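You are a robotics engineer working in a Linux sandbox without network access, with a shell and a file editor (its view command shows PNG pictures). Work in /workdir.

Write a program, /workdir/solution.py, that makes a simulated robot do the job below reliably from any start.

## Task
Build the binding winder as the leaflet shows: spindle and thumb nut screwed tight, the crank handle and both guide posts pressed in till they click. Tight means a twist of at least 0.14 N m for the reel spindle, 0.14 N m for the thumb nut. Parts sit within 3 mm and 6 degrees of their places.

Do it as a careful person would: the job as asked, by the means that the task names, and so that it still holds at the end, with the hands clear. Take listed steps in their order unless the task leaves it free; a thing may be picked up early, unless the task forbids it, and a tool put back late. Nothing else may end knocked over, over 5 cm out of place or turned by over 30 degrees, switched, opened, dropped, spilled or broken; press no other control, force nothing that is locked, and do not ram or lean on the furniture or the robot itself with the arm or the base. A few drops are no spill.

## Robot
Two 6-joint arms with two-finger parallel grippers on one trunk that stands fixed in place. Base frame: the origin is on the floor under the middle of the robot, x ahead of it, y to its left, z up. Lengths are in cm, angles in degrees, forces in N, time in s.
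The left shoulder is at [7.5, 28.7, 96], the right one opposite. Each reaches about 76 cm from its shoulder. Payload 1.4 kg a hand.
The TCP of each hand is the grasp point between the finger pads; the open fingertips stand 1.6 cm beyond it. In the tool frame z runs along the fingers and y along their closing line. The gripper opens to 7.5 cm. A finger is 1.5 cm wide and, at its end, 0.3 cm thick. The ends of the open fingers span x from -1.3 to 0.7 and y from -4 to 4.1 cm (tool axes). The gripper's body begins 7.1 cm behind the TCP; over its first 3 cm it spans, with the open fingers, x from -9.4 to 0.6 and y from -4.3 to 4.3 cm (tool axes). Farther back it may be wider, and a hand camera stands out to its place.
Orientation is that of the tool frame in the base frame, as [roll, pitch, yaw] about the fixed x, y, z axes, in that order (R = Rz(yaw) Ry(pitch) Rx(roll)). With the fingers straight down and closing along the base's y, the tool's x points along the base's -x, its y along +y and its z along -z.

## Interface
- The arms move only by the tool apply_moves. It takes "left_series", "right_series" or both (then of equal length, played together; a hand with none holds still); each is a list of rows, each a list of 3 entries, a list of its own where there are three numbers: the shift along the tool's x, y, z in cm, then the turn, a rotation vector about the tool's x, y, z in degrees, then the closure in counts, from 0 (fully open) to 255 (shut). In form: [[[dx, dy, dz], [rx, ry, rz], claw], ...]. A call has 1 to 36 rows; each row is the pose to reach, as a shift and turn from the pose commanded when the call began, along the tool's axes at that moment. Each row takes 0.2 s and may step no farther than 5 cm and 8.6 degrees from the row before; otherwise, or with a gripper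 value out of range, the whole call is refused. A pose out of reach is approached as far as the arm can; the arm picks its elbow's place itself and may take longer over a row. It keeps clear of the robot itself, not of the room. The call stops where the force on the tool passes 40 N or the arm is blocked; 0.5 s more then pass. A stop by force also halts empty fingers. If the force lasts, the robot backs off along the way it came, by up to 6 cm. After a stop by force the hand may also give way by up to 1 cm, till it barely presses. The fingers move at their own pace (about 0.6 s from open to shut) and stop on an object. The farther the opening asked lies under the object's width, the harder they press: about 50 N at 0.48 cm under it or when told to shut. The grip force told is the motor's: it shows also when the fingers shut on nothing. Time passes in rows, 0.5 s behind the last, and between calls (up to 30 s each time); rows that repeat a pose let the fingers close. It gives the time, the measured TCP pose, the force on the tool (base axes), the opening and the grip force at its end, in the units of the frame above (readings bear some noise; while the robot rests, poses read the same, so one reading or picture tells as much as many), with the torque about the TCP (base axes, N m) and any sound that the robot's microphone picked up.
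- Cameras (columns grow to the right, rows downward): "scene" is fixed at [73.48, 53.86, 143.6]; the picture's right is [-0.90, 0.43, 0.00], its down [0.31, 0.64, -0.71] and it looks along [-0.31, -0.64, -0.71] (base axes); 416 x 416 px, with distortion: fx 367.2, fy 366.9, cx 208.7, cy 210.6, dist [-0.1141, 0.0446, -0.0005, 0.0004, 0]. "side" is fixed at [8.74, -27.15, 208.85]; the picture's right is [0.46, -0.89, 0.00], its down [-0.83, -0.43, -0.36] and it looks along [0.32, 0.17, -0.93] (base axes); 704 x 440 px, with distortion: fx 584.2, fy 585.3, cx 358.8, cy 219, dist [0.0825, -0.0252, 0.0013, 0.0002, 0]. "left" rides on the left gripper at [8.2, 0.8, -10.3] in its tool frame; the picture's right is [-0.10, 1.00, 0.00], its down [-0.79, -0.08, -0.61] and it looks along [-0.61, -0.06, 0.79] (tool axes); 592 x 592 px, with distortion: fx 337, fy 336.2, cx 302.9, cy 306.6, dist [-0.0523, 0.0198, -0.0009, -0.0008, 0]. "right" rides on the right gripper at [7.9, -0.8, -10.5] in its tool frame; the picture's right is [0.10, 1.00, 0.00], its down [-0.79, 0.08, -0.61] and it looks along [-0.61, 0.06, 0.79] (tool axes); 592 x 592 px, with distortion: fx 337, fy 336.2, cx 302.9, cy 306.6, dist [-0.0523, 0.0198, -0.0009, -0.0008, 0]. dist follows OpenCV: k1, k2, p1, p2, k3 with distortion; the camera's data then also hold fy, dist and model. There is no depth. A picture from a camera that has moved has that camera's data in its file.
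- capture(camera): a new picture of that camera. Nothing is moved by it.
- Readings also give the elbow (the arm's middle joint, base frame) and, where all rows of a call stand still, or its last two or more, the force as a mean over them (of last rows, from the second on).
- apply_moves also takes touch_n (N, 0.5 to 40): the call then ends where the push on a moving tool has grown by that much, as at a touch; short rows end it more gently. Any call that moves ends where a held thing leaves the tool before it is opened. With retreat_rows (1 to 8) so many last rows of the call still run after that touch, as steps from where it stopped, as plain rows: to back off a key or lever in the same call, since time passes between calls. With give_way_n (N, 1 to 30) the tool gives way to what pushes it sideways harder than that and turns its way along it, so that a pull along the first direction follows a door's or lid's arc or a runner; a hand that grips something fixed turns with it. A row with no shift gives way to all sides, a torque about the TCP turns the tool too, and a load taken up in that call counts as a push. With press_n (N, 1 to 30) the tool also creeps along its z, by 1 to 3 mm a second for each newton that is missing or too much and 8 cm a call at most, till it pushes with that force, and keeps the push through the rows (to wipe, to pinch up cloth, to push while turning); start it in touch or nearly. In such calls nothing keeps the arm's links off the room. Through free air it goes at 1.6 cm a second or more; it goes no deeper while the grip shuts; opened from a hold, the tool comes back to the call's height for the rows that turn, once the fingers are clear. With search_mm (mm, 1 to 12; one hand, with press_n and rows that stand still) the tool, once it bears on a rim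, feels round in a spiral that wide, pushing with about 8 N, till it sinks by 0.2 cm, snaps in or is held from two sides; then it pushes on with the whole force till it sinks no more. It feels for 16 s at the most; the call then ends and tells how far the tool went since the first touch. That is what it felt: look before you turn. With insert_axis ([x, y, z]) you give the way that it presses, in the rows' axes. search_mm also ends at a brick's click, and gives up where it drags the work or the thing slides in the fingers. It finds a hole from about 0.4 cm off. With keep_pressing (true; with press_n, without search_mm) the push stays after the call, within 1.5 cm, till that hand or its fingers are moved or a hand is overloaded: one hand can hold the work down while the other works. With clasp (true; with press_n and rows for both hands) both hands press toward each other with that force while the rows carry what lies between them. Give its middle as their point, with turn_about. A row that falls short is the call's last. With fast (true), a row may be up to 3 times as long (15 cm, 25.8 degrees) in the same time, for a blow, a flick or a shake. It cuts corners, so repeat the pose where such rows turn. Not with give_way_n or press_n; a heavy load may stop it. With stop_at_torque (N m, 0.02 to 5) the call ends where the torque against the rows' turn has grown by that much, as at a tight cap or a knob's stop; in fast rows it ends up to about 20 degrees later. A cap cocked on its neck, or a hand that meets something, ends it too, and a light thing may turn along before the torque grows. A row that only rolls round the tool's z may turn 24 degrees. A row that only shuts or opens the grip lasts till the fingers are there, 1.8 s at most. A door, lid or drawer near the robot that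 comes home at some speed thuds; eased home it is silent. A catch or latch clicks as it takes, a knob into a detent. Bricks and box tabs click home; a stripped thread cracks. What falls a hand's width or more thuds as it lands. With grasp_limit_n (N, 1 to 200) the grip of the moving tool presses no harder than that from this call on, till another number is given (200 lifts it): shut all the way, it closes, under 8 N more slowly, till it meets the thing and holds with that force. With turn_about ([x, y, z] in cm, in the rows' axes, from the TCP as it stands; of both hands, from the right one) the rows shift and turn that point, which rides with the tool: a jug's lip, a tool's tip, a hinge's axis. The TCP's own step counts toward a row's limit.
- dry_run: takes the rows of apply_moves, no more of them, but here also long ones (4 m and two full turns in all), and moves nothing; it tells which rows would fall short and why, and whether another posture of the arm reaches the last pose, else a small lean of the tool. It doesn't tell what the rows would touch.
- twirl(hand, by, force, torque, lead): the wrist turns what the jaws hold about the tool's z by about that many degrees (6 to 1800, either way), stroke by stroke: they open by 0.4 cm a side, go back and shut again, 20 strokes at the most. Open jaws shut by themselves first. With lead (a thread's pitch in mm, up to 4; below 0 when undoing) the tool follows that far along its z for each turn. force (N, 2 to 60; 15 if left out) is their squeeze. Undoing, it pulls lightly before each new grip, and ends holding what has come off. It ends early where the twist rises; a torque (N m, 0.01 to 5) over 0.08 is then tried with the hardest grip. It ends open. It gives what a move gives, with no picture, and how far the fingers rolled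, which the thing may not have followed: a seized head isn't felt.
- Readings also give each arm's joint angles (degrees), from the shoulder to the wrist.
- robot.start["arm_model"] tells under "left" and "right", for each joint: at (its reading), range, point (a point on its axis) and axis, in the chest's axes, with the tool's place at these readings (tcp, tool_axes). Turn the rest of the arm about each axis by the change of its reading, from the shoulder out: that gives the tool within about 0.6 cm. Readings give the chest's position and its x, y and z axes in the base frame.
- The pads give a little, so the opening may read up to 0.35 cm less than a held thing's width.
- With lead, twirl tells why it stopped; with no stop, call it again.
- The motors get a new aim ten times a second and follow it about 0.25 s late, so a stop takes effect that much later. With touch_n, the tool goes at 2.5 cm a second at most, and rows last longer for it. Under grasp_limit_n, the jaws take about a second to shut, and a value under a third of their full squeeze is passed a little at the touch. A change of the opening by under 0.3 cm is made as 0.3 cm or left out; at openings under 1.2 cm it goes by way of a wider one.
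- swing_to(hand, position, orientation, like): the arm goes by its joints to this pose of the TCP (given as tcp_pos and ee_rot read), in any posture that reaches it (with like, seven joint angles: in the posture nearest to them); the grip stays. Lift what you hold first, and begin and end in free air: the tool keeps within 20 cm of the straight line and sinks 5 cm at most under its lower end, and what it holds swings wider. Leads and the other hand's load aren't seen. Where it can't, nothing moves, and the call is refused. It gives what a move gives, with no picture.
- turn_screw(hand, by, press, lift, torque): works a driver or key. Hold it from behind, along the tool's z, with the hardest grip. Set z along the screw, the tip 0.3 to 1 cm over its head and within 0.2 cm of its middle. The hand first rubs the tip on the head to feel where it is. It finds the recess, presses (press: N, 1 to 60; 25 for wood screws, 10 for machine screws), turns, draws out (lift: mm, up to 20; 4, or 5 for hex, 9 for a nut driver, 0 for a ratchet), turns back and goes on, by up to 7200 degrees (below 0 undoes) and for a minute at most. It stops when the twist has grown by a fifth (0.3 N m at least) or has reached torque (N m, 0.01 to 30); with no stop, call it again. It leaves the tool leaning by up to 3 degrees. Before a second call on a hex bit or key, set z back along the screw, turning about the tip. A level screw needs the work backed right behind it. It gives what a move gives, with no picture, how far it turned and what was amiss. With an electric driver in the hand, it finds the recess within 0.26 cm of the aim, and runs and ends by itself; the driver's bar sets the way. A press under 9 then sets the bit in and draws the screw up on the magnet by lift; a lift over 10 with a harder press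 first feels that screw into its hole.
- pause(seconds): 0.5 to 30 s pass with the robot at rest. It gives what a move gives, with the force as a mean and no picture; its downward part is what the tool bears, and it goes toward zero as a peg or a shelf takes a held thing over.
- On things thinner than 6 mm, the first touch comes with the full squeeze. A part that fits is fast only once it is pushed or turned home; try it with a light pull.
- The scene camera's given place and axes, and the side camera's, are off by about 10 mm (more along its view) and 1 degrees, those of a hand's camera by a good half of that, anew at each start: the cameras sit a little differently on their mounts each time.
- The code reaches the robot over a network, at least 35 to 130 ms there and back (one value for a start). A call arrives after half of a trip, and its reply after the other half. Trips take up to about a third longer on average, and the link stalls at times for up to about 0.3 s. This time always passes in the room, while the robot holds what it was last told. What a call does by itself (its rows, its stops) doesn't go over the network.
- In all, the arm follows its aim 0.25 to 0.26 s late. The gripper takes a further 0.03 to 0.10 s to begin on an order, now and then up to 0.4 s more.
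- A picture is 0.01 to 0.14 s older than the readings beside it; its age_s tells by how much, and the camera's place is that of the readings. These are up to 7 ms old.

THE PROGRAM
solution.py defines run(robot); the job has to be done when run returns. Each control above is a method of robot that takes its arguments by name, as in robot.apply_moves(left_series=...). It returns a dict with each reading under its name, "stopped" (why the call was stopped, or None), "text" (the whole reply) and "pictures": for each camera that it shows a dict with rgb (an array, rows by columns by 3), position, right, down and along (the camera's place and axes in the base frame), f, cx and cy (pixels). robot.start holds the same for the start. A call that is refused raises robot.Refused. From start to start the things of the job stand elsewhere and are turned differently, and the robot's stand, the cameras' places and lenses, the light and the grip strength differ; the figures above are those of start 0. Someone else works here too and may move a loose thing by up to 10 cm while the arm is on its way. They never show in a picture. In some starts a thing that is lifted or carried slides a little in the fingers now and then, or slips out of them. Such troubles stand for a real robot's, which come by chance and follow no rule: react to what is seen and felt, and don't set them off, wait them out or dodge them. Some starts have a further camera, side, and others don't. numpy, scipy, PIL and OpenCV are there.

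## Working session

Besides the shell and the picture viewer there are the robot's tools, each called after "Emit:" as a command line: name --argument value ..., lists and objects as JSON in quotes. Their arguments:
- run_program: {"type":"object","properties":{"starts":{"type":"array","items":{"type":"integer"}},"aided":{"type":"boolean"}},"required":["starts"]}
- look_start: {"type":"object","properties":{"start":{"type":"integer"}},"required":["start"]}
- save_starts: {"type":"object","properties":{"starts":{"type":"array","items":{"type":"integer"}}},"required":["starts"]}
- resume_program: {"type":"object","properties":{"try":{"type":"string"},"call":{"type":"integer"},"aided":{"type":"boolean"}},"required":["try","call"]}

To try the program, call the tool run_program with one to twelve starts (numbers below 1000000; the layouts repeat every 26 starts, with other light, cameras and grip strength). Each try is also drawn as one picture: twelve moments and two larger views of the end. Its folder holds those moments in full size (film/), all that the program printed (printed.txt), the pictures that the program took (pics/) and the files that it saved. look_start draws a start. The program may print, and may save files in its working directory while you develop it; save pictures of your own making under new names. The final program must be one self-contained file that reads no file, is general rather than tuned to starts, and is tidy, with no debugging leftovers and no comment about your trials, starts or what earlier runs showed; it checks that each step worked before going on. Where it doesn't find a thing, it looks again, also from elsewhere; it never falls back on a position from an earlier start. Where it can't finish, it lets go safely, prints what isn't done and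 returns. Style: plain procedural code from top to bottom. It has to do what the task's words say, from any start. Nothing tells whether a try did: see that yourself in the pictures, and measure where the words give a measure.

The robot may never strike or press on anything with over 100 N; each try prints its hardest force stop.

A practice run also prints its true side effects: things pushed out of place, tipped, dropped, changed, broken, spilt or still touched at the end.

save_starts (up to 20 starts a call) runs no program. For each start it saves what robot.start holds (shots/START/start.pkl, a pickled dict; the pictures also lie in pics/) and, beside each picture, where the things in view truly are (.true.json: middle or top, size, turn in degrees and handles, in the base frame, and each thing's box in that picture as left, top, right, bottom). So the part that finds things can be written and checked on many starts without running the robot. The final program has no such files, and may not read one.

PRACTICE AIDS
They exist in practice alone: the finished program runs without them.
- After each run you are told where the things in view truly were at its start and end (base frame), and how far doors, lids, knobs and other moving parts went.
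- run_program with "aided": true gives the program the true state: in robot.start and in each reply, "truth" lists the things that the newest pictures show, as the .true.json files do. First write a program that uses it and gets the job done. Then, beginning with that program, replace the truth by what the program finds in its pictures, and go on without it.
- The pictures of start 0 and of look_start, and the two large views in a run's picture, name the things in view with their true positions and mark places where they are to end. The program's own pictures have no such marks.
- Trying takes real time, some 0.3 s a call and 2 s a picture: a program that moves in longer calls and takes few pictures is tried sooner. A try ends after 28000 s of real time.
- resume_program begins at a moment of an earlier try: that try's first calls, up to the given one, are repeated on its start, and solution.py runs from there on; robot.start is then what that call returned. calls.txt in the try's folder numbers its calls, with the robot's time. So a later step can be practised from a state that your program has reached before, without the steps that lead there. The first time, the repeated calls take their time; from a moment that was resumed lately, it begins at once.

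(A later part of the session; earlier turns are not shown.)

```bash
cd /workdir; cat src/a_head.py src/b_arm.py
```

```text
"""Builds the binding winder: spindle, spacer, flanges, roll, nut, crank handle and guide posts.

Lengths are in cm, angles in degrees. The grid of the cutting mat is the reference for everything:
each hand picture is located on it, which also calibrates the arm that carries the camera.
"""
from contextlib import suppress
from types import SimpleNamespace

import cv2
import numpy as np
from scipy.ndimage import binary_fill_holes, gaussian_filter
from scipy.optimize import least_squares
from scipy.spatial import ConvexHull, cKDTree
from scipy.spatial.transform import Rotation

HANDS = ("left", "right")
OTHER = {"left": "right", "right": "left"}
SIDE = {"left": 1, "right": -1}
UP = np.array([0.0, 0.0, 1.0])
MAT_Z = 74.3
MAT_HALF = np.array([18.5, 38.0])
CELL = 2.54

world = SimpleNamespace()


class Trouble(Exception):
    """A step did not work."""


# ---------------------------------------------------------------- poses

def spin(axis, angle):
    """Rotation matrices about the x, y or z axis."""
    a = np.radians(np.asarray(angle, float))
    R = np.zeros(a.shape + (3, 3))
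    i, j = (axis + 1) % 3, (axis + 2) % 3
    R[..., axis, axis] = 1
    R[..., i, i] = R[..., j, j] = np.cos(a)
    R[..., j, i] = np.sin(a)
    R[..., i, j] = -np.sin(a)
    return R


def rot(vector):
    return Rotation.from_rotvec(np.asarray(vector, float), degrees=True).as_matrix()


def rotvec(R):
    return Rotation.from_matrix(R).as_rotvec(degrees=True)


def pose(p=(0, 0, 0), R=np.eye(3)):
    p, R = np.asarray(p, float), np.asarray(R, float)
    T = np.zeros(np.broadcast_shapes(p.shape[:-1], R.shape[:-2]) + (4, 4))
    T[..., :3, :3], T[..., :3, 3], T[..., 3, 3] = R, p, 1
    return T


def inv(T):
    return np.linalg.inv(T)


def carry(T, points):
    return np.asarray(points, float) @ np.swapaxes(T[..., :3, :3], -1, -2) + (T[:3, 3] if T.ndim == 2 else T[..., None, :3, 3])


def shifted(T, by):
    return pose(by) @ T


def nudged(T, d):
    """T turned about its own origin by d[:3] and shifted by d[3:], both in world axes."""
    return pose(T[..., :3, 3] + d[..., 3:], rot(d[..., :3]) @ T[..., :3, :3])


def gap_between(A, B):
    """The nudge that takes B to A."""
    turn = A[..., :3, :3] @ np.swapaxes(B[..., :3, :3], -1, -2)
    return np.concatenate([rotvec(turn.reshape(-1, 3, 3)).reshape(turn.shape[:-1]), A[..., :3, 3] - B[..., :3, 3]], -1)


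def turned(T, point, vector):
    return pose(point, rot(vector)) @ pose(-np.asarray(point, float)) @ T


def norm(v):
    return np.linalg.norm(v, axis=-1)


def unit(v):
    return v / np.maximum(norm(v), 1e-9)[..., None]


def wrap(angle):
    return (angle + 180) % 360 - 180


def heading(v):
    return np.degrees(np.arctan2(v[..., 1], v[..., 0]))


def tilt(T):
    return np.degrees(np.arccos(np.clip(T[2, 2], -1, 1)))


def tool_axes(azimuth, pitch):
    """Fingers leaning by pitch from straight down toward azimuth, closing along a level line."""
    return spin(2, azimuth) @ spin(1, 180 - np.asarray(pitch, float))


# ---------------------------------------------------------------- the arms

# The error model of an arm: joint offsets, sag per N m, play, shoulder mount, camera mount.
ERROR_MEAN = np.array([0, 0, 0, 0, 0, 0, 0, .05, .05, .5, .55, .03, -.16, -.06, -.03, -.04, -.1, -.1,
                       0, -.8, 0, 0, 0, -.3, 0, 0, 0, 0, 0, 0])
ERROR_SPREAD = np.array([.01, .6, 1, 2.5, 1.2, 2.5, .001, .02, .06, .12, .15, .03, .03, .02, .02, .02, .03, .03,
                         .5, .6, 1.2, 2, 2, .5, .7, .7, .7, .6, .6, .6])
JOINT_NOISE = np.array([.07, .04, .04, .06, .07, .07])
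LAG_MEAN = np.array([1, 1, 1, 1, 1, 1, 0, 0, -.15, 0, 0, 0, 0, -.01, 0, -.4, -.85, 0, .4])
LAG_SPREAD = np.array([.2, .1, .15, .15, .15, .2, .05, .15, .15, .15, .1, .1, 0, .02, .02, .3, .3, 0, .4])
RIPPLE = np.array([.12, .16, .26, .22, .14, .17])
STIFFNESS = np.radians([80, 80, 80, 10, 10, 10])


def shoulder(hand):
    return np.array([6.0, 30.0 * SIDE[hand], 96.0])


def chain(hand, q):
    """Tool poses, points on the joints' axes and those axes, for joint angles q."""
    q = np.asarray(q, float)
    A = spin(2, q[..., 0])
    B = A @ spin(1, q[..., 1])
    C = B @ spin(1, q[..., 2] - 90)
    D = C @ spin(1, q[..., 3])
    E = D @ spin(2, q[..., 4])
    R = E @ spin(0, q[..., 5]) @ spin(1, 90)
    top = shoulder(hand) + 2 * A[..., 0]
    elbow = top + 26.4 * B[..., 2]
    wrist = elbow + C @ [24.5, 0, 6]
    neck = wrist + 7.4 * D[..., 0]
    points = np.stack([top - 2 * A[..., 0], top, elbow, wrist, neck, neck], -2)
    axes = np.stack([A[..., 2], A[..., 1], A[..., 1], A[..., 1], D[..., 2], E[..., 0]], -2)
    return pose(neck + R @ [4.4, 0, 16.635], R), points, axes


def solve(hand, T):
    """Joint angles for tool poses, and how many degrees are left to the nearest limit."""
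    R = T[..., :3, :3]
    w = T[..., :3, 3] - R @ [4.4, 0, 16.635] - shoulder(hand)
    q1 = heading(w)
    M = spin(2, -q1) @ R
    z, x = M[..., 2], M[..., 0]
    dip = np.arctan2(-z[..., 2], z[..., 0])
    dip = np.where(dip < -np.pi / 2, dip + 2 * np.pi, dip)
    out, high = norm(w[..., :2]) - 2 - 7.4 * np.cos(dip), w[..., 2] + 7.4 * np.sin(dip)
    span = np.hypot(out, high)
    bend = np.arccos(np.clip((span ** 2 - 26.4 ** 2 - 25.224 ** 2) / (2 * 26.4 * 25.224), -1, 1))
    q2 = np.degrees(np.arctan2(out, high) - np.arctan2(25.224 * np.sin(bend), 26.4 + 25.224 * np.cos(bend)))
    q3 = np.degrees(bend) + 13.76
    x0 = np.stack([-np.sin(dip), 0 * dip, -np.cos(dip)], -1)
    roll = np.arctan2((x * np.cross(z, x0)).sum(-1), (x * x0).sum(-1))
    q = np.stack([q1, q2, q3, np.degrees(dip) + 90 - q2 - q3, np.degrees(np.arcsin(np.clip(z[..., 1], -1, 1))), np.degrees(roll)], -1)
    room = np.min([(51.5 - span) * 5, 165 - q3, 88 - abs(q[..., 3]), 75 - abs(q[..., 4]), 118 - abs(q[..., 5]), 100 - abs(q1), q2 + 45], axis=0)
    return q, room


def jacobian(hand, q, point=None):
    """Turn (degrees) and shift (cm) of a point on the tool per degree of each joint."""
    T, points, axes = chain(hand, q)
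    point = T[:3, 3] if point is None else point
    return np.vstack([axes.T, np.radians(np.cross(axes, point - points)).T])


def weight_torques(hand, q):
    """Roughly what gravity asks of each joint, in N m."""
    T, points, axes = chain(hand, q)
    hand_mass = T[..., :3, 3] - T[..., :3, :3] @ [2.4, 0, 7.6]
    places = np.stack([points[..., 2, :], points[..., 3, :], hand_mass], -2)
    beyond = np.array([[0, 0, 0], [1.2, 1.1, 1], [0, 1.1, 1], [0, 0, 1], [0, 0, 1], [0, 0, 1]])
    levers = beyond @ places - beyond.sum(1)[:, None] * points
    return -0.098 * (np.cross(levers, UP) * axes).sum(-1)


def true_tool(hand, q, side, x):
    """Where the tool really is at joint readings q, with the play taken up to that side."""
    T = chain(hand, q + x[..., :6] + x[..., 6:12] * weight_torques(hand, q) + x[..., 12:18] * side)[0]
    return shoulder_error(hand, x) @ T


def shoulder_error(hand, x):
    return pose(shoulder(hand) + x[..., 21:24], rot(x[..., 18:21])) @ pose(-shoulder(hand))


def camera_mount(hand, x):
    return nudged(world.arm[hand].mount, x[..., 24:30])


def joints_for(hand, T):
    """The joint readings at which the tool really is at T, and the room left to the limits."""
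    x = world.arm[hand].error
    q, room = solve(hand, inv(shoulder_error(hand, x)) @ T)
    q = q - x[:6] - x[6:12] * weight_torques(hand, q)
    return q, np.minimum(room, np.minimum(118 - abs(q[..., 5]), 88 - abs(q[..., 3])))


def tool(hand):
    arm = world.arm[hand]
    return true_tool(hand, arm.q + arm.slack, arm.side, arm.error)


def read_pose(reply, hand):
    return pose(reply[hand + "_tcp_pos"], Rotation.from_euler("xyz", reply[hand + "_ee_rot"], degrees=True).as_matrix())


def read_joints(reply, hand):
    """The joint readings, sharpened by the finer reading of the tool's place."""
    q = (np.array(reply[hand + "_joint angles"])[[0, 1, 3, 4, 5, 6]] - [0, 0, 0, 0, 90, 0])
    q = q * [-SIDE[hand], 1, 1, 1, SIDE[hand], -SIDE[hand]]
    weight = 1 / np.array([.035] * 3 + [.006] * 3)
    A = np.vstack([jacobian(hand, q) * weight[:, None], np.eye(6) / .03])
    b = np.r_[gap_between(read_pose(reply, hand), chain(hand, q)[0]) * weight, np.zeros(6)]
    return q + np.linalg.lstsq(A, b, rcond=None)[0]


def take_readings(reply):
    for hand, arm in world.arm.items():
        if hand + "_tcp_pos" in reply:
            q = read_joints(reply, hand)
            arm.side = np.clip(arm.side + (q - arm.q) / .17, -1, 1)
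            arm.slack = arm.slack * np.exp(-np.abs(q - arm.q) / [1, 6, 6, 6, 1, 1])
            arm.q, arm.gap = q, reply[hand + "_finger_gap"]
            arm.force = np.array(reply[hand + "_force"])
    world.reply = reply


def wake(robot):
    world.robot, world.arm, world.arms_apart = robot, {}, 5.8
    for hand in HANDS:
        T, q = read_pose(robot.start, hand), read_joints(robot.start, hand)
        world.arm[hand] = SimpleNamespace(
            q=q, aim=q.copy(), side=np.zeros(6), slack=np.zeros(6), lead=np.zeros(6),
            lag=LAG_MEAN.copy(), lag_spread=np.diag(LAG_SPREAD ** 2), opening=7.5, held=None, hold=None, grip=None,
            error=ERROR_MEAN.copy(), spread=np.diag(ERROR_SPREAD ** 2), sights=[], shunned=[],
            mount=inv(T) @ make_view(robot.start["pictures"][hand]).T)
    take_readings(robot.start)


def push_terms(hand, q, point=None):
    """By how much each joint's aim must lie ahead per N of push at a point of the tool."""
    return np.degrees(jacobian(hand, q, point)[3:].T) / 100 / STIFFNESS[:, None]


def lag_terms(hand, q, lead):
    """What makes the joints trail their aims: friction, bias, the arm's weight and that of the held part."""
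    load = weight_torques(hand, q)
    friction = np.array([.31, .5, 1, .72, .63, .7]) + np.array([0, .085, 0, .15, .4, 0]) * np.abs(load)
    return np.column_stack([np.diag(lead * friction), np.eye(6), np.diag(load), push_terms(hand, q)[:, 2] * (world.arm[hand].held is not None)])


def learn_lag(hand, sliding):
    arm = world.arm[hand]
    H = lag_terms(hand, arm.q, arm.lead)[sliding]
    arm.lag_spread = arm.lag_spread + np.diag((LAG_SPREAD / 12) ** 2)
    gain = arm.lag_spread @ H.T @ np.linalg.inv(H @ arm.lag_spread @ H.T + np.diag(RIPPLE[sliding] ** 2))
    arm.lag = arm.lag + gain @ np.clip((arm.aim - arm.q)[sliding] - H @ arm.lag, -1, 1)
    arm.lag_spread = arm.lag_spread - gain @ H @ arm.lag_spread


def rest(hand):
    """Sets the arm's aim to where it is, which leaves no doubt about the aim."""
    arm = world.arm[hand]
    arm.aim, arm.lead, T = arm.q, np.zeros(6), chain(hand, arm.q)[0]
    with suppress(world.robot.Refused):
        take_readings(world.robot.swing_to(hand=hand, position=T[:3, 3].tolist(), like=world.reply[hand + "_joint angles"],
                                           orientation=Rotation.from_matrix(T[:3, :3]).as_euler("xyz", degrees=True).tolist()))


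def check_grips():
    """Notices when the fingers have shut where a part should be. It is then expected on the mat below."""
    for hand, arm in world.arm.items():
        if arm.held and arm.gap < .45 * min(arm.hold.width, 1.4):
            name, T = arm.held, place_of(arm.held)
            world.things[name], arm.held = shifted(T, (MAT_Z - T[2, 3]) * UP), None
            raise Trouble("the " + name + " slipped out of the fingers")


def send(hand, aims, openings, **options):
    """Plays joint aims, one per row."""
    arm = world.arm[hand]
    path, gaps = [arm.aim], [arm.opening]
    for aim, opening in zip(aims, np.broadcast_to(openings, len(aims))):
        step = gap_between(chain(hand, aim)[0], chain(hand, path[-1])[0])
        count = int(max(norm(step[:3]) / 7.5, norm(step[3:]) / 4.3)) + 1
        path += list(np.linspace(path[-1], aim, count + 1)[1:])
        gaps += [opening] * count
    for first in range(1, len(path), 36):
        T = inv(chain(hand, arm.aim)[0]) @ chain(hand, path[first:first + 36])[0]
        rows = [[t[:3, 3].tolist(), rotvec(t[:3, :3]).tolist(), int(round(255 - 34 * np.clip(gap, 0, 7.5)))]
                for t, gap in zip(T, gaps[first:])]
        reply = world.robot.apply_moves(**{hand + "_series": rows}, **options)
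        arm.aim, arm.opening = path[first + len(rows) - 1], gaps[first + len(rows) - 1]
        take_readings(reply)
        if "snap" in str(reply.get("heard")) and arm.held:
            world.clicked.add(arm.held)
        short = "out of reach" in reply["text"]
        world.arms_apart += 1.5 * ("meet the other arm" in reply["text"] and world.arms_apart < 7)
        world.halted = reply["stopped"]
        if reply["stopped"]:
            world.arm[OTHER[hand]].aim = world.arm[OTHER[hand]].q
        if reply["stopped"] or short:
            note("STOP", hand, reply["stopped"] or [v for k, v in reply.items() if "out of reach" in k], arm.gap)
            rest(hand)
        check_grips()
        if reply["stopped"] or short:
            return False
    return True


def aims_for(hand, path, push=None):
    """Aims for a path of joint readings: ahead by the lag, and by what a push (N) needs."""
    arm, aims = world.arm[hand], []
    before = arm.q
    for q, force in zip(path, np.broadcast_to(0.0 if push is None else push, (len(path), 3))):
        arm.lead = np.clip(arm.lead * np.where(np.abs(q - before) > 1e-4, 1, .5) + (q - before) / .05, -1, 1)
        aims.append(q + lag_terms(hand, q, arm.lead) @ arm.lag + push_terms(hand, q) @ force)
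        before = q
    return np.array(aims)


def drive(hand, path, opening=None, push=None):
    """Follows joint readings, one per row."""
    arm = world.arm[hand]
    start, side = arm.q, arm.side
    for step in np.diff(np.vstack([start, path]), axis=0):
        side = np.clip(side + step / .17, -1, 1)
    done = send(hand, aims_for(hand, path, push), arm.opening if opening is None else opening)
    arm.side = np.where(np.abs(path - start).max(0) > 1, side, arm.side)
    if done and push is None:
        learn_lag(hand, (np.abs(arm.lead) == 1) & (((arm.q - start) * arm.lead > .15) | ((path[-1] - arm.q) * arm.lead > 0)))
    return done


def paced(hand, path, speed, ease=True):
    """The joint path in rows of at most speed cm, slowing down toward its end."""
    path = np.asarray(path)
    T = chain(hand, path)[0]
    steps = gap_between(T[1:], T[:-1])
    length = np.r_[0, np.cumsum(np.max([norm(steps[:, 3:]), norm(steps[:, :3]) / 2, np.abs(np.diff(path, axis=0)).max(1) / 2.5], axis=0) + 1e-9)]
    marks, step = [length[-1]], min(speed, .12) if ease else speed
    while marks[-1] - step > .3 * step:
        marks.append(marks[-1] - step)
        step = min(speed, step * 1.5, max(.6, .6 * marks[-1]))
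    return np.column_stack([np.interp(marks[::-1], length, column) for column in path.T])


def line(A, B):
    """Poses along the straight way from A to B."""
    d = gap_between(B, A)
    count = int(max(norm(d[3:]), norm(d[:3]) / 3)) + 2
    return nudged(A, np.linspace(0, 1, count + 1)[:, None] * d)


def joint_path(hand, poses):
    """Joint readings along tool poses, starting from the present ones and allowing for the play."""
    arm = world.arm[hand]
    path, room = joints_for(hand, np.asarray(poses))
    if room[1:].min() < min(0, room[0]) - .2:
        raise Trouble("out of reach")
    side = arm.side
    for i in range(1, len(path)):
        side = np.clip(side + (path[i] - path[i - 1] + (arm.error[12:18] * side + arm.slack) * -(i > 1)) / .17, -1, 1)
        path[i] -= arm.error[12:18] * side + arm.slack
    path[0] = arm.q
    return path


def glide(hand, goal, speed):
    """Takes the tool straight to a pose."""
    drive(hand, paced(hand, joint_path(hand, line(tool(hand), goal)), speed))
    if world.halted or norm(tool(hand)[:3, 3] - goal[:3, 3]) > 1.5:
        raise Trouble("the " + hand + " hand is held back")


def set_fingers(hand, opening, force=None, rows=2):
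    options = {} if force is None else {"grasp_limit_n": force}
    return send(hand, [world.arm[hand].aim] * rows, opening, **options)


def sinking(hand, point):
    """The way a point on the tool goes per cm that the shoulder alone lowers it, and the degrees that takes."""
    way = jacobian(hand, world.arm[hand].q, point)[3:, 1]
    return way / -way[2], -1 / way[2]


def home_in(hand, goal, point, tolerance=.05, high=0.0, height_tolerance=.2):
    """Brings the tool near a pose by small moves of few joints; what counts most is where the given point of it is sideways.

    With high, it stops that far above, such that the shoulder alone will lower it onto the pose."""
    arm, local = world.arm[hand], carry(inv(goal), point)
    for attempt in range(12):
        here = carry(tool(hand), local)
        down = sinking(hand, here)[0]
        W = np.diag(1 / np.array([1.0, 1.0, 2.5, tolerance, tolerance, height_tolerance]))
        W[3:5, 5] = down[:2] / tolerance * (high > 0)
        miss = W @ np.r_[gap_between(goal, tool(hand))[:3], point - high * down - here]
        if max(norm(miss[:2]), abs(miss[2]), norm(miss[3:5]), abs(miss[5])) < 1 + attempt / 12:
            return
        J, best = W @ jacobian(hand, arm.q, here), (np.inf, None)
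        for choice in range(1, 64):
            moving = (choice >> np.arange(6)) & 1
            A = J * moving
            step = np.linalg.solve(A.T @ A + np.eye(6) * .3, A.T @ miss)
            best = min(best, (((miss - A @ step) ** 2).sum() + .3 * (step ** 2).sum() + ((.6 * A * RIPPLE) ** 2).sum(), step), key=lambda b: b[0])
        step = best[1]
        step = step - arm.error[12:18] * (np.sign(step) - arm.side) * (step != 0)
        drive(hand, arm.q + np.outer([.5, .85, 1], step))
        if world.halted:
            break
    if world.halted or norm(miss[3:5]) * tolerance > .4:
        raise Trouble("the " + hand + " hand does not get to its place")
```

```bash
cd /workdir; cat src/i_act.py src/j_fit_on.py
```

```text
# ---------------------------------------------------------------- picking and putting down

def holder(name):
    return next((hand for hand in HANDS if world.arm[hand].held == name), None)


def approach(name, hand, grasp, hold):
    """Brings the open fingers near a grasp, which is given in the part's frame, and checks there that the part is still in place."""
    world.arm[hand].hold, world.trying = hold, (hand, world.things[name] @ grasp)
    park(OTHER[hand])
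    travel(hand, joints_for(hand, above(hand, world.things[name] @ grasp, hold.opening))[0], hold.opening)
    view = look(hand)
    T, share = fit_pose(name, world.things[name], [view], [.3, .3, .5, .08, .08, .03])
    note("approach", name, share, view.located, gap_between(T, world.things[name]), view=view)
    if share < (.23 if world.doubted == name else .32) and exposure(name, T, [view]) > .15:
        world.doubted = name
        raise Trouble("the " + name + " is no longer where it was")
    return T


def shut_on(name, hand, hold, force):
    set_fingers(hand, 0, force, 4)
    gap = world.arm[hand].gap
    if not -.4 < gap - hold.width < .25:
        note("badgap", name, gap)
        raise Trouble("the fingers did not get the " + name)


def seated_grip(grip, hold):
    """A part's pose in the tool frame, once the closing fingers have centred it."""
    point, axis = carry(grip, hold.height * UP), grip[:3, 2]
    level = unit(axis * [1, 0, 1]) if hold.across else axis
    return shifted(turned(grip, point, np.degrees(np.cross(axis, level))), (0, -point[1], 0))


def sight_held(hand, views):
    """Measures how the part lies in the hand. It may have slid between the fingers, a little or all along its length."""
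    arm = world.arm[hand]
    name, height = arm.held, carry(inv(arm.grip), PAD)[2]
    pivot, axis = carry(arm.grip, height * UP), arm.grip[:3, 2]
    spread = [2.5, 3, 2.5, .3, .15, .3] if name == "crank" else [1, 3, 1, .3, .15, .3]

    def fit(start):
        grip, share = fit_pose(name, start, views, spread, hand, about=carry(inv(start), PAD)[2])
        return grip, share * min(1, 1.3 * shown(grip) / max(shown(arm.grip), .01))

    def shown(grip):
        return sum(exposure(name, view.hands[hand][0] @ grip, [view]) for view in views)

    grip, share = fit(arm.grip)
    near = np.arange(-1.2, 1.3, .15), np.arange(-1.2, 1.3, .15), np.arange(-24, 25, 3.0)
    far = np.arange(height - form_of(name).top, height, .25), np.arange(-.6, .7, .3), np.arange(-90, 91, 5.0)
    for ranges, step, content, doubt in ((near, .15, .85, 1), (far, .3, max(enough(name), .45), .13)):
        along, across, turn = (a.ravel() for a in np.meshgrid(*ranges))
        slid = pose(pivot, spin(1, turn)) @ pose(np.outer(along, axis) + np.outer(across, np.cross(axis, [0, 1, 0])) - pivot) @ arm.grip
        scores = edge_scores(name, arm.grip, slid, views, step, hand) if share < content else None
        for _ in range(0 if scores is None else 4):
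            k = scores.argmax()
            other, other_share = fit(slid[k])
            moved = gap_between(other, arm.grip)
            other_share -= min(doubt, .04 + (.1 * norm(carry(other, height * UP) - pivot) + .004 * norm(moved[:3])) / len(views) ** 2)
            if other_share > share:
                grip, share = other, other_share
            scores[(np.hypot(along - along[k], across - across[k]) < 2.4 * step) & (np.abs(turn - turn[k]) < 47 * step)] = 0
    note("sight", name, 0.0, share, gap_between(grip, arm.grip), arm.gap, view=views)
    arm.grip = grip


def take(name, plan):
    """Grips a part as planned."""
    hand, arm = plan.hand, world.arm[plan.hand]
    note("plan", name, hand, 180 - tilt(plan.hold.poses[0]), plan.hold.height, plan.hold.opening, plan.final, plan.cost)
    T = approach(name, hand, plan.pick, plan.hold)
    grasp = T @ plan.pick
    glide(hand, shifted(grasp, .25 * way_off(grasp)), .5)
    world.clicked.discard(name)
    home_in(hand, grasp, carry(grasp, PAD), .15, height_tolerance=.1)
    note("at", name, gap_between(tool(hand), grasp))
    shut_on(name, hand, plan.hold, 200 if name in PRESSED else 45)
    arm.held, arm.grip = name, seated_grip(inv(tool(hand)) @ T, plan.hold)


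def pick(name, plan):
    """Grips a part, lifts it and measures how it lies in the hand. Its weight is learnt anew."""
    hand, arm = plan.hand, world.arm[plan.hand]
    take(name, plan)
    arm.lag[-1], arm.lag_spread[-1], arm.lag_spread[:, -1] = LAG_MEAN[-1], 0, np.diag(LAG_SPREAD ** 2)[-1]
    try:
        rise(hand)
    except Trouble:
        set_fingers(hand, plan.hold.opening, 200)
        arm.held = None
        raise
    sight_held(hand, [look(hand)])


def tool_for(hand, goal, near):
    """The tool pose that has the held part at goal, turned about the part's axis to be like the pose near."""
    T = goal @ inv(world.arm[hand].grip)
    M = goal[:3, :3].T @ near[:3, :3] @ T[:3, :3].T @ goal[:3, :3]
    return turned(T, goal[:3, 3], goal[:3, 2] * np.degrees(np.arctan2(M[1, 0] - M[0, 1], M[0, 0] + M[1, 1])))


def let_go(hand):
    arm = world.arm[hand]
    if arm.held:
        world.things[arm.held], arm.held = place_of(arm.held), None
    set_fingers(hand, arm.hold.opening, 200)
    rise(hand)


def put_down(hand, stops):
    """Sets the held part down at the best of the stops."""
    arm = world.arm[hand]
    name, anywhere = arm.held, free_spots(arm.held, relief())
    for spots, short in ((stops, .3), (anywhere, .3), (anywhere, 1.0)):
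        choice = plan_place(hand, [(shifted(T, short * UP), *more) for T, *more in spots])
        if choice:
            break
    else:
        raise Trouble("no place to put the " + name + " down")
    goal, near = shifted(choice[0], -short * UP), choice[1]
    world.trying = hand, near
    travel(hand, joints_for(hand, above(hand, near, arm.gap))[0])
    sight_held(hand, [look(hand)])
    glide(hand, shifted(tool_for(hand, goal, near), (short - .35) * UP), .4)
    miss = middle_of(name, place_of(name)) - middle_of(name, goal)
    note("down", name, short, gap_between(tool(hand), tool_for(hand, goal, near)))
    let_go(hand)
    world.things[name] = shifted(goal, miss * [1, 1, 0])


def empty_hands(keep=None):
    for hand, arm in world.arm.items():
        if arm.held not in (None, keep):
            put_down(hand, [])


def rake(name):
    """Pulls a part that can't be gripped where it lies out into the open."""
    hand, start, end, shift = plan_rake(name)
    note("rake", name, hand, 180 - tilt(start), heading(start[:3, 2]), shift, norm(end[:3, 3] - start[:3, 3]))
    world.trying = hand, start
    park(OTHER[hand])
    travel(hand, joints_for(hand, above(hand, start, RAKE_GAP))[0], RAKE_GAP)
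    look(hand)
    glide(hand, start, .5)
    glide(hand, end, .3)
    world.things[name] = shifted(world.things[name], shift)
    rise(hand)


def fetch(name):
    """Gets a part into a hand with a grip that suits its place. Returns the hand, where to let go, and the tool's pose there."""
    for _ in range(5):
        stops = []
        if not holder(name):
            plan = plan_move(name, goals_for(name))
            if not np.isfinite(plan.cost):
                rake(name)
                find(name)
                continue
            pick(name, plan)
            stops = [] if plan.final else plan.stops
        hand = holder(name)
        choice = None if stops else plan_place(hand, goals_for(name))
        if choice:
            return hand, *choice
        put_down(hand, stops)
        find(name)
    raise Trouble("no good grip on the " + name)


def bring_out(name):
    """Moves a part to an open place on the mat if the steps before its own would shut it in."""
    empty_hands()
    if name in world.things and plan_ahead(name):
        find(name)
        plan = plan_ahead(name)
        if plan:
            pick(name, plan)
            put_down(plan.hand, plan.stops)
            find(name)


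# ---------------------------------------------------------------- fitting a part onto its place

def offset(name):
    """How far a part is from its seat: sideways, in height and in tilt."""
    T, seat = place_of(name), seat_of(name)
    return norm(T[:2, 3] - seat[:2, 3]), T[2, 3] - seat[2, 3], tilt(T)


def is_on(name, height, width=.3):
    aside, over, slant = offset(name)
    return aside < width and -.4 < over < height and slant < 6


def follow_socket(views):
    """Refines where the socket is by its own edges; the flange turns at a touch."""
    angles = np.arange(-30, 30.1, .75)
    turns = world.things["cream"] @ pose(R=spin(2, angles))
    views = [view for view in views if view.T[2, 3] > turns[0, 2, 3] + 5]
    scores = edge_scores("socket", world.things["cream"], turns, views, .06) * (1 - np.abs(angles) / 120)
    T, share = fit_pose("socket", turns[scores.argmax()], views, [.01, .01, .01, .2, .2, .05], reaches=(3, 2, 2))
    note("carrier socket", share, angles[scores.argmax()], gap_between(T, turns[scores.argmax()])[3:])
    if share > .35:
        world.things["cream"] = T


def follow_seat(name, views):
    """Refines where the base is, and on it the part that carries this one."""
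    T, share = fit_nearby("base", world.things["base"], views, [.01, .01, 1.5, .3, .3, .01], .8)
    note("base", share, gap_between(T, world.things["base"]), [v.located for v in views])
    if share > .45:
        moved_to("base", T)
    elif exposure("base", T, views) > .3:
        find_in("base", views)
    carrier = STEPS[name].on
    if carrier != "base":
        T, share = fit_pose(carrier, world.things[carrier], views, [.01, .01, .01, .06, .06, .01], reaches=(4, 3, 2, 2))
        note("carrier", carrier, share, gap_between(T, world.things[carrier]))
        world.things[carrier] = T
    if name == "crank":
        follow_socket(views)


def inspect(name):
    """Looks at a part's place from both sides and finds the part on it, at whatever height. Tells whether it is there."""
    seat, views = seat_of(name), []
    points = carry(seat, np.outer([0, .5, 1], form_of(name).top * UP))
    for hand in free_hands(seat[:3, 3]):
        views += look_at(hand, points, [name, "spindle"], heading(seat[:3, 3] - shoulder(hand)), 30, 21)
    world.things[name] = seat
    follow_seat(name, views)
    seat, best, most = seat_of(name), None, .4
    for height in np.arange(0, STEPS[name].meets + .3, .35):
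        T, share = fit_pose(name, shifted(seat, height * UP), views, [1, 1, .01, .06, .06, .3])
        if share > most:
            best, most = T, share + .03
        if most > .75 and height > 1:
            break
    world.things[name] = shifted(seat, (MAT_Z - seat[2, 3]) * UP) if best is None else best
    if name == "cream" and best is not None:
        world.things[name] = settle_fit(name, best, views, .2)[0]
    note("inspect", name, most - .03, np.array(offset(name)), view=views)
    return best is not None


def lower(hand, seat, height, near, speed):
    """Takes the held part along the seat's axis to a height over the seat."""
    start = tool_for(hand, shifted(seat, offset(world.arm[hand].held)[1] * UP), near)
    poses = line(start, tool_for(hand, shifted(seat, height * UP), near))
    return drive(hand, paced(hand, joint_path(hand, poses), speed))


def stir(hand, seat, height, near, radius):
    """Circles the held part about the seat's axis, turning it to and fro while it bears down lightly."""
    phase = np.linspace(0, 4 * np.pi, 31)
    reach = radius * np.minimum(1, np.minimum(phase, phase[::-1]) / np.pi)
    circling = pose(np.column_stack([reach * np.cos(phase), reach * np.sin(phase), 0 * phase]))
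    for angle in (5, 2, 0):
        poses = circling @ around(tool_for(hand, shifted(seat, height * UP), near), seat[:3, 3], angle * np.sin(.5 * phase))
        if joints_for(hand, poses)[1].min() > 0:
            break
    return drive(hand, joint_path(hand, poses), push=-1.8 * UP)


def watch(name, hand, near, end):
    """Brings the other hand's camera beside the held part, clear of the way that part will go."""
    seat, T = seat_of(name), tool(hand)
    heights = np.linspace(end, STEPS[name].meets + HOVER, 5)
    claimed = joints_for(hand, np.array([tool_for(hand, shifted(seat, h * UP), near) for h in heights]))[0]
    points = carry(place_of(name), np.outer([0, -1, world.arm[hand].hold.height], UP))
    azimuth = heading(np.cross(T[:3, 1], UP)) + np.array([85, -85])
    return look_at(OTHER[hand], points, [name, "spindle", "base"], azimuth, 35, 17, claimed)


def pass_rim(name, hand, near, rim, end, watched):
    """Lowers the held part past a rim, feeling round for the opening if it catches. Tells whether it got past."""
    seat, deep = seat_of(name), max(rim - .6, end - .05)
    lower(hand, seat, deep, near, .25)
    for radius in (.1, None) if name == "crank" else (.1, .2, .3, None):
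        if watched and rim - deep < .59:
            sight_held(hand, [glance(hand), look(OTHER[hand])])
        note("rim", name, rim, radius, np.array(offset(name)), world.arm[hand].force)
        if offset(name)[1] < (rim + deep) / 2:
            return True
        if radius:
            stir(hand, seat, rim - .25, near, radius)
    return False


def slide_down(name, hand, near, end):
    """Lowers a ring along the shaft in stages and works it loose where it jams. If it keeps jamming, it is left to fall."""
    jams = 0
    for height in np.linspace(offset(name)[1], end + .05, int((offset(name)[1] - end + 1.35) / 1.5) + 1)[1:]:
        lower(hand, seat_of(name), height, near, .5)
        while offset(name)[1] > height + .55:
            jams += 1
            note("jam", name, height, np.array(offset(name)), world.arm[hand].force)
            stuck = offset(name)[1]
            lower(hand, seat_of(name), stuck + .3, near, .3)
            if jams == 3:
                return
            stir(hand, seat_of(name), stuck - .2, near, .15)
            lower(hand, seat_of(name), height, near, .3)


def slide_on(name, hand, goal, near):
    """Lines the held part up over its place by two cameras, and lowers it till it is where it may be let go."""
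    step, end = STEPS[name], goal[2, 3] - seat_of(name)[2, 3]
    world.trying = hand, near
    park(OTHER[hand])
    travel(hand, joints_for(hand, tool_for(hand, shifted(seat_of(name), (step.meets + HOVER) * UP), near))[0])
    sight_held(hand, [look(hand)])
    glide(hand, tool_for(hand, shifted(seat_of(name), (step.meets + .9) * UP), near), .4)
    for attempt in range(5):
        views = [look(hand)]
        views += watch(name, hand, near, end)
        sight_held(hand, views)
        follow_seat(name, views)
        mouth = shifted(seat_of(name), step.meets * UP + (attempt > 1) * circle(.12, 0, count=3)[attempt % 3])
        home_in(hand, tool_for(hand, mouth, near), mouth[:3, 3], .05, .35)
        note("home", name, np.array(offset(name)))
        if all(pass_rim(name, hand, near, rim, end, len(views) > 1) for rim in step.rims if rim > end):
            return slide_down(name, hand, near, end)
        lower(hand, seat_of(name), step.meets + .9, near, .4)
    raise Trouble("the " + name + " does not go on")


def press_home(name, hand):
    """Pushes the held part straight down in ever firmer pulses till it clicks."""
    arm, pulse = world.arm[hand], np.r_[np.linspace(.15, 1, 7), 1, 1, 1, np.linspace(.8, 0, 5)]
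    for force in (17, 23, 30):
        q, arm.lead = arm.q, np.zeros(6)
        pushing = np.outer(force * pulse, push_terms(hand, q, seat_of(name)[:3, 3])[:, 2])
        send(hand, q + lag_terms(hand, q, arm.lead) @ arm.lag - pushing, arm.opening)
        note("press", name, force, world.clicked, np.array(offset(name)))
        if name in world.clicked or world.halted or offset(name)[0] > .6:
            break
    if name == "crank":
        axis = world.things["spindle"][:3, 3]
        world.things["cream"] = around(world.things["cream"], axis, heading(place_of(name)[:3, 3] - axis) - heading(seat_of(name)[:3, 3] - axis))
```

```bash
cd /workdir; cat src/k_screw.py src/l_main.py; cat x_dbg.py; cat lg.py | head -60
```

```text
# ---------------------------------------------------------------- turning and screwing

PITCH = .125
THREAD_TURNS = 6
TIGHT = .14


def around(T, axis, angles):
    """The pose T turned about the upright line through a point."""
    return pose(axis, spin(2, angles)) @ pose(-np.asarray(axis)) @ T


def turn_about(stroke, start, end, speed, push=None):
    """Swings the tool about the stroke's axis, between two angles counted from where the stroke begins."""
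    poses = around(stroke.tool, stroke.axis, np.linspace(start, end, int(abs(end - start) / 4) + 2))
    if not drive(stroke.hand, paced(stroke.hand, joint_path(stroke.hand, poses), speed), push=push):
        raise Trouble("the " + stroke.hand + " hand was stopped in a turn")


def twist(stroke):
    """The torque (N m) against a clockwise turn about the stroke's axis, with the joints' friction in it."""
    lever = (tool(stroke.hand)[:3, 3] - stroke.axis) / 100
    return world.reply[stroke.hand + "_ft_torque"][2] + np.cross(lever, world.arm[stroke.hand].force)[2]


def begin_strokes(name, by, widest=False):
    """Puts open fingers round a part such that they can turn it, clockwise if by is negative."""
    stroke = plan_strokes(name, abs(by), widest)
    stroke.tool = around(stroke.tool, world.things[name][:3, 3], -min(stroke.by, by) * (by > 0))
    stroke.axis = world.things["spindle" if name == "crank" else name][:3, 3]
    note("strokes", name, stroke.hand, 180 - tilt(stroke.hold.poses[0]), stroke.hold.width, stroke.by, by)
    approach(name, stroke.hand, inv(world.things[name]) @ stroke.tool, stroke.hold)
    glide(stroke.hand, stroke.tool, .6)
    return stroke


def take_hold(name, stroke, force):
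    home_in(stroke.hand, stroke.tool, carry(stroke.tool, PAD), .15, height_tolerance=.15)
    shut_on(name, stroke.hand, stroke.hold, force)


def turn_part(name, by, force, speed):
    """Turns a part stroke by stroke, with a grip so light that the fingers slip once the part is fast."""
    stroke = begin_strokes(name, by)
    by = np.clip(by, -stroke.by, stroke.by) if name == "crank" else by
    count = int(np.ceil(abs(by) / stroke.by))
    for k in range(count):
        if k:
            turn_about(stroke, by / count, 0, 3.5)
        take_hold(name, stroke, force)
        turn_about(stroke, 0, by / count, speed, -UP * (name in THREADED))
        note("stroke", name, by / count, twist(stroke))
        set_fingers(stroke.hand, stroke.hold.opening, 200)
        sunk = np.clip(-by / count / 360 * PITCH, 0, max(offset(name)[1], 0)) * (name in THREADED)
        stroke.tool, world.things[name] = shifted(stroke.tool, -sunk * UP), shifted(world.things[name], -sunk * UP)
    for turning in {"cream", name} if name in ("cream", "crank") else ():
        world.things[turning] = around(world.things[turning], stroke.axis, by)
    rise(stroke.hand)


def tighten(name):
    """Turns a part on in small steps with a firm grip. Tells whether the twist got well past what is asked.

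    The same steps with open fingers first show how much of the reading is the arm's own friction."""
    stroke = begin_strokes(name, -18, widest=True)
    angles, idle, felt = -np.arange(0, min(stroke.by, 18) + 1, 3), [], [0]
    for start, end in zip(angles, angles[1:]):
        turn_about(stroke, start, end, .6)
        idle.append(twist(stroke))
    turn_about(stroke, angles[-1], 0, 1.5)
    take_hold(name, stroke, 200)
    for start, end, friction in zip(angles, angles[1:], idle):
        turn_about(stroke, start, end, .6, -UP)
        felt.append(twist(stroke) - friction)
        note("firm", name, end, friction, felt[-1])
        tight = felt[-1] > TIGHT + .12 or min(felt[-2:]) > TIGHT + .02
        if tight:
            break
    let_go(stroke.hand)
    return tight


def screw_tight(name):
    """Runs a part down its thread and tightens it."""
    for _ in range(6):
        turn_part(name, -360 * np.clip(offset(name)[1] / PITCH, .15, THREAD_TURNS) - 55, 30 if name == "spindle" else 12, 2.2)
        if not inspect(name):
            raise Trouble("the " + name + " has left its thread")
        if is_on(name, .2) and tighten(name) and inspect(name) and is_on(name, .2):
            return
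    raise Trouble("the " + name + " does not get tight")


def turn_socket(handle):
    """Turns the cream flange, by its hub or by the crank, till the socket points along the base as in the leaflet."""
    for _ in range(4):
        miss = wrap(heading(world.things["base"][:3, 0]) - heading((seat_of("crank") - world.things["spindle"])[:3, 3]))
        note("socket", miss)
        if abs(miss) < 3.5:
            return
        turn_part(handle, miss, 18, 1.5 if handle == "cream" else .5)
        if not inspect(handle):
            raise Trouble("the " + handle + " has left its place")
    raise Trouble("the socket does not stay in line")


# ---------------------------------------------------------------- the job

def is_fitted(name):
    if name in PRESSED:
        return name in world.clicked and is_on(name, .4, 1.0)
    return is_on(name, STEPS[name].rests + .22)


def locate(name):
    """Finds a part, whether it is on its place already or loose."""
    near_seat = name in world.things and offset(name)[0] < 2.5
    if not (near_seat and inspect(name)):
        find(name)


def watcher_in_way(hand):
    """Whether the other arm stands where this one has to rise."""
    way = joints_for(hand, line(tool(hand), above(hand, tool(hand), world.arm[hand].gap)))[0]
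    return apart(hand, arm_skin(hand, way)).min() < 5.5


def leave(name, hand):
    """Lets go of a part on its place and looks how it sits."""
    world.things[name], world.arm[hand].held = place_of(name), None
    set_fingers(hand, world.arm[hand].hold.opening, 200)
    if watcher_in_way(hand):
        park(OTHER[hand])
    world.things[name] = shifted(seat_of(name), STEPS[name].rests * UP)
    rise(hand)
    if not inspect(name):
        raise Trouble("the " + name + " is not on its place")


def put_on(name):
    """Brings a part onto its place. A push fit binds when it leans in the fingers; a new grip there sets it straight."""
    hand, goal, near = fetch(name)
    slide_on(name, hand, goal, near)
    if name in PRESSED:
        press_home(name, hand)
    leave(name, hand)
    if name in PRESSED and name not in world.clicked and is_on(name, .45):
        plan = plan_move(name, goals_for(name))
        if plan.final and np.isfinite(plan.cost):
            take(name, plan)
            press_home(name, plan.hand)
            leave(name, plan.hand)
    if not is_fitted(name):
        raise Trouble("the " + name + " does not sit in its place")


def do_step(name):
    """Carries out one step of the leaflet, from wherever its part is now."""
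    empty_hands(name)
    if not holder(name):
        locate(name)
    if holder(name) or not is_fitted(name):
        put_on(name)
    if name in THREADED:
        screw_tight(name)
    if name in ("cream", "crank"):
        turn_socket(name)
    yaw = heading(world.things[name][:3, 0]) - heading(seat_of(name)[:3, 0]) if name == "cream" else 0
    world.things[name] = seat_of(name) @ pose(R=spin(2, yaw))


def works(action, *arguments):
    """Tells whether an action went through; if not, the mishap is kept in mind."""
    try:
        action(*arguments)
        return True
    except (Trouble, world.robot.Refused, ValueError, LookupError, cv2.error) as trouble:
        note("TROUBLE", arguments[0] if arguments else "", str(trouble), "" if isinstance(trouble, Trouble) else traceback.format_exc()[-700:])
        world.upset = str(trouble)
        return False


def come_free(hand):
    """Lifts a hand off its work, and measures anew what it holds."""
    arm = world.arm[hand]
    rest(hand)
    if arm.held in world.clicked or not arm.held and arm.opening == 0:
        let_go(hand)
    else:
        rise(hand)
    if arm.held:
        sight_held(hand, [look(hand)])


def back_off():
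    """After a mishap: frees the hands, shuns the pose that was being tried, and looks whether the base or the block has moved."""
    if world.trying:
        world.arm[world.trying[0]].shunned.append(world.trying[1])
    world.unseen, world.trying = 0, None
    for hand in HANDS:
        if not is_parked(hand):
            works(come_free, hand)
    for hand in 2 * HANDS:
        if not world.arm[hand].held:
            works(park, hand)
    if "block" in world.things and "base" in world.things:
        find("base")
        views = look_closely("block")
        if views:
            refind("block", views)
    world.upset = None


def persist(tries, action, *arguments):
    """Tries an action again after each mishap. Tells whether it worked."""
    return any((not world.upset or works(back_off)) and works(action, *arguments) for _ in range(tries))


def find_everything():
    world.unseen = 12.2
    for hand in HANDS:
        park(hand)
    views = look_all_over()
    note("survey", view=views)
    for name in ("base", "block", "post1", "post2", "teal", "cream", "roll", "spacer", "nut", "spindle", "crank"):
        find_in(name, views)
    if "base" not in world.things or "block" not in world.things:
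        raise Trouble("the base or the post block is not in view")
    world.unseen = 0


def clear_hands():
    empty_hands()
    for hand in HANDS:
        park(hand)


def build():
    """Goes through the leaflet. The reel turns at a touch, so the crank is checked once more at the end."""
    while world.to_do:
        name = world.to_do[0]
        checkpoint(name)
        for later in world.to_do[1:] if name in ("spindle", "teal", "cream") else ():
            persist(3, bring_out, later)
        if not persist(7, do_step, name):
            return
        note("DONE", name)
        world.to_do.pop(0)
    if not persist(3, do_step, "crank"):
        world.to_do.append("crank")


def run(robot):
    wake(robot)
    world.things, world.clicked, world.to_do = {}, set(), list(STEPS)
    world.upset = world.trying = world.doubted = None
    if not any(works(find_mat) for _ in range(3)):
        print("Nothing done (" + world.upset + ")")
        return
    world.upset = None
    if persist(2, find_everything):
        build()
    reason = world.upset
    persist(3, clear_hands)
    print("Not done: " + ", ".join(world.to_do) + " (" + reason + ")" if world.to_do else "The winder is built.")


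import pickle, time, copy, traceback
np.set_printoptions(precision=2, suppress=True, linewidth=170)
LOG, CALLS = [], []
RESUME = None


def strip(v):
    v = copy.copy(v)
    v.smooth = v.rgb = None
    return v


def note(*a, view=None, tag=None, located=False):
    if tag is not None:
        tag.located = located
        tag.call = len(CALLS) + world.call0
        return
    text = ' '.join(('%.2f' % x if isinstance(x, float) else str(x)) for x in a)
    if a[0] in ('TROUBLE',):
        world.troubles = getattr(world, 'troubles', 0) + 1
        if world.troubles < 7:
            print(len(CALLS) + world.call0, text[8:70], 'EXCEPTION' * ('File' in text))
    views = [] if view is None else view if isinstance(view, list) else [view]
    LOG.append(dict(text=text, call=len(CALLS) + world.call0, clock=world.reply.get('clock'), views=[strip(v) for v in views], things={n: place_of(n) for n in world.things},
                    arm={h: lean_copy(a) for h, a in world.arm.items()}, truth=getattr(world, 'truth', None)))


def lean_copy(a):
    a = copy.copy(a)
    a.sights = []
    return a


class Logged:
    def __init__(s, robot):
        s.robot, s.start, s.Refused = robot, robot.start, robot.Refused

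    def __getattr__(s, name):
        def call(**kw):
            r = getattr(s.robot, name)(**kw)
            if 'truth' in r:
                world.truth = r['truth']
            CALLS.append(dict(name=name, kw={k: v for k, v in kw.items() if 'series' not in k}, hand=[h for h in HANDS if h + '_series' in kw],
                              reply={k: v for k, v in r.items() if k not in ('pictures', 'text')}, aim={h: a.aim for h, a in world.arm.items()},
                              held={h: a.held for h, a in world.arm.items()}))
            return r
        return call


def checkpoint(name):
    d = {k: v for k, v in vars(world).items() if k not in ('robot',)}
    d['call0'] = len(CALLS) + world.call0
    pickle.dump(d, open('cp_%s_%d.pkl' % (name, d['call0']), 'wb'))
    finish()


def finish():
    pickle.dump(dict(log=LOG, calls=CALLS, call0=world.call0, arm=world.arm, mat=world.mat, things=world.things), open('log.pkl', 'wb'))


real_run = run


def run(robot):
    world.call0 = 0
    try:
        if RESUME:
            vars(world).update(pickle.load(open('/workdir/runs/' + RESUME + '.pkl', 'rb')))
            world.robot = Logged(robot)
            resumed()
        else:
            real_run(Logged(robot))
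    except Exception:
        print(traceback.format_exc()[-600:])
    finally:
        finish()


def resumed():
    build()
    print(world.to_do, world.upset)
    persist(3, clear_hands)
import re,cv2,glob,sys,pickle,os,numpy as np,core as c
from mont import mont
np.set_printoptions(precision=2, suppress=True, linewidth=170)
c.note=lambda *a,**k:None
W=c.world
NM={'winder base':'base','post block':'block','reel spindle':'spindle','spacer ring':'spacer','teal reel flange':'teal','pink binding roll':'roll','cream reel flange':'cream','thumb nut':'nut','crank handle':'crank','guide post':'post'}
def rd(run):
    if '_' in run and 'start' not in run: run=run.replace('_','_start')+'/'
    d=sorted(glob.glob(f'/workdir/runs/{run}*' if run[-1]!='/' else f'/workdir/runs/{run}'))[-1]; L=pickle.load(open(d+'/log.pkl','rb')); W.mat=L['mat']; W.unseen=0; W.arm=L['arm']; W.things=L['things']; L['dir']=d; W.dir=d
    fs=sorted((f for f in glob.glob(d+'/pics/*.png') if '/000_' not in f),key=lambda f:int(os.path.basename(f).split('_')[0])); ks=[k for k,cl in enumerate(L['calls'],L['call0']+1) if cl['name']=='capture']
    if len(fs)!=len(ks): print('pics',len(fs),len(ks))
    W.files=dict(zip(ks,fs))
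    return L
def full(v):
    if v.rgb is None:
        v.rgb=cv2.imread(W.files[v.call])[:,:,::-1].copy(); v.smooth=cv2.GaussianBlur(v.rgb.astype(np.float32),(0,0),1.0)
    return v
def at(e):
    for a in e['arm'].values(): a.__dict__.setdefault('shunned',[])
    W.arm=e['arm']; W.things=dict(e['things']); return [full(v) for v in e['views']]
def tru(t,n):
    return [(*x['centre'],x['yaw'],x['tilt']) for x in t or [] if NM.get(x['name'])==n.rstrip('12')]
def drawn(v,names,centre=None,half=None,size=600):
    if centre is None: m=np.array([296,296.]); r=296
    else: m=c.project(v,centre); r=half*v.K[0,0]/c.norm(centre-v.T[:3,3])
    s=size/2/r; M=np.array([[-s,0,size/2+s*m[0]],[0,-s,size/2+s*m[1]]]); o=cv2.warpAffine(v.rgb,M,(size,size),flags=cv2.INTER_CUBIC if s>1 else cv2.INTER_AREA)
    for n in names:
        T=W.things[n]
        for h,a in W.arm.items():
            if a.held==n: T=v.hands[h][0]@a.grip
        for p in c.visible_edges(v,n,T)[1]: cv2.circle(o,tuple(np.rint((M@[*p,1])*16).astype(int).tolist()),12,(0,255,0),-1,cv2.LINE_AA,4)
    return o
def name_in(e): return next((x for x in e['text'].split() if x in e['things']),None)
def pics(L,calls,cols=4,half=None,size=400,draw=True):
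    ims=[]; seen=set()
    for e in L['log'][::-1]:
        if e['call'] in calls and e['views']:
            n=name_in(e)
            for v in at(e)[::-1]:
                if v.call in seen: continue
                seen.add(v.call)
                o=drawn(v,list(W.things) if draw else [],None if not half else c.middle_of(n,W.things[n]),half,size); cv2.putText(o,f"{v.call} {e['text'][:24]}",(4,14),0,.5,(255,255,0),1); ims.append(o)
    mont(ims[::-1],cols)
def text(L,a,b,skip=(),only=None):
    for e in L['log']:
        w=e['text'].split()[0]
        if a<=e['call']<=b and w not in skip and (not only or w in only):
            n=name_in(e); t=tru(e['truth'],n) if n else []
            print(e['call'],re.sub(r'(?<![0-9])0\.','.',' '.join(e['text'].split())[:130].replace('[ ','[').replace(' ]',']')),*(['T(%.1f %.1f %.1f %d %d)'%x for x in t] if w not in('plan','at','base','carrier') else []))
if __name__=='__main__':
    L=rd(sys.argv[1]); m=sys.argv[2]
    if m=='t': text(L,int(sys.argv[3]),int(sys.argv[4]),*( [(),sys.argv[5][1:].split(',')] if len(sys.argv)>5 and sys.argv[5][0]=='+' else [sys.argv[5].split(',')] if len(sys.argv)>5 else []))
    if m=='p': pics(L,[int(x) for x in sys.argv[3].split(',')],int(sys.argv[4]),float(sys.argv[5]) or None,int(sys.argv[6]),len(sys.argv)<8)
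    if m=='r':
        ims=[]
        for k in sys.argv[3].split(','):
            f=W.files[int(k)]; s=int(sys.argv[5]); o=cv2.resize(cv2.imread(f)[::-1,::-1,::-1],(s,s),interpolation=cv2.INTER_AREA); cv2.putText(o,k,(4,14),0,.5,(255,255,0),1); ims.append(o)
        mont(ims,int(sys.argv[4]))
    if m=='c':
        last=None
```

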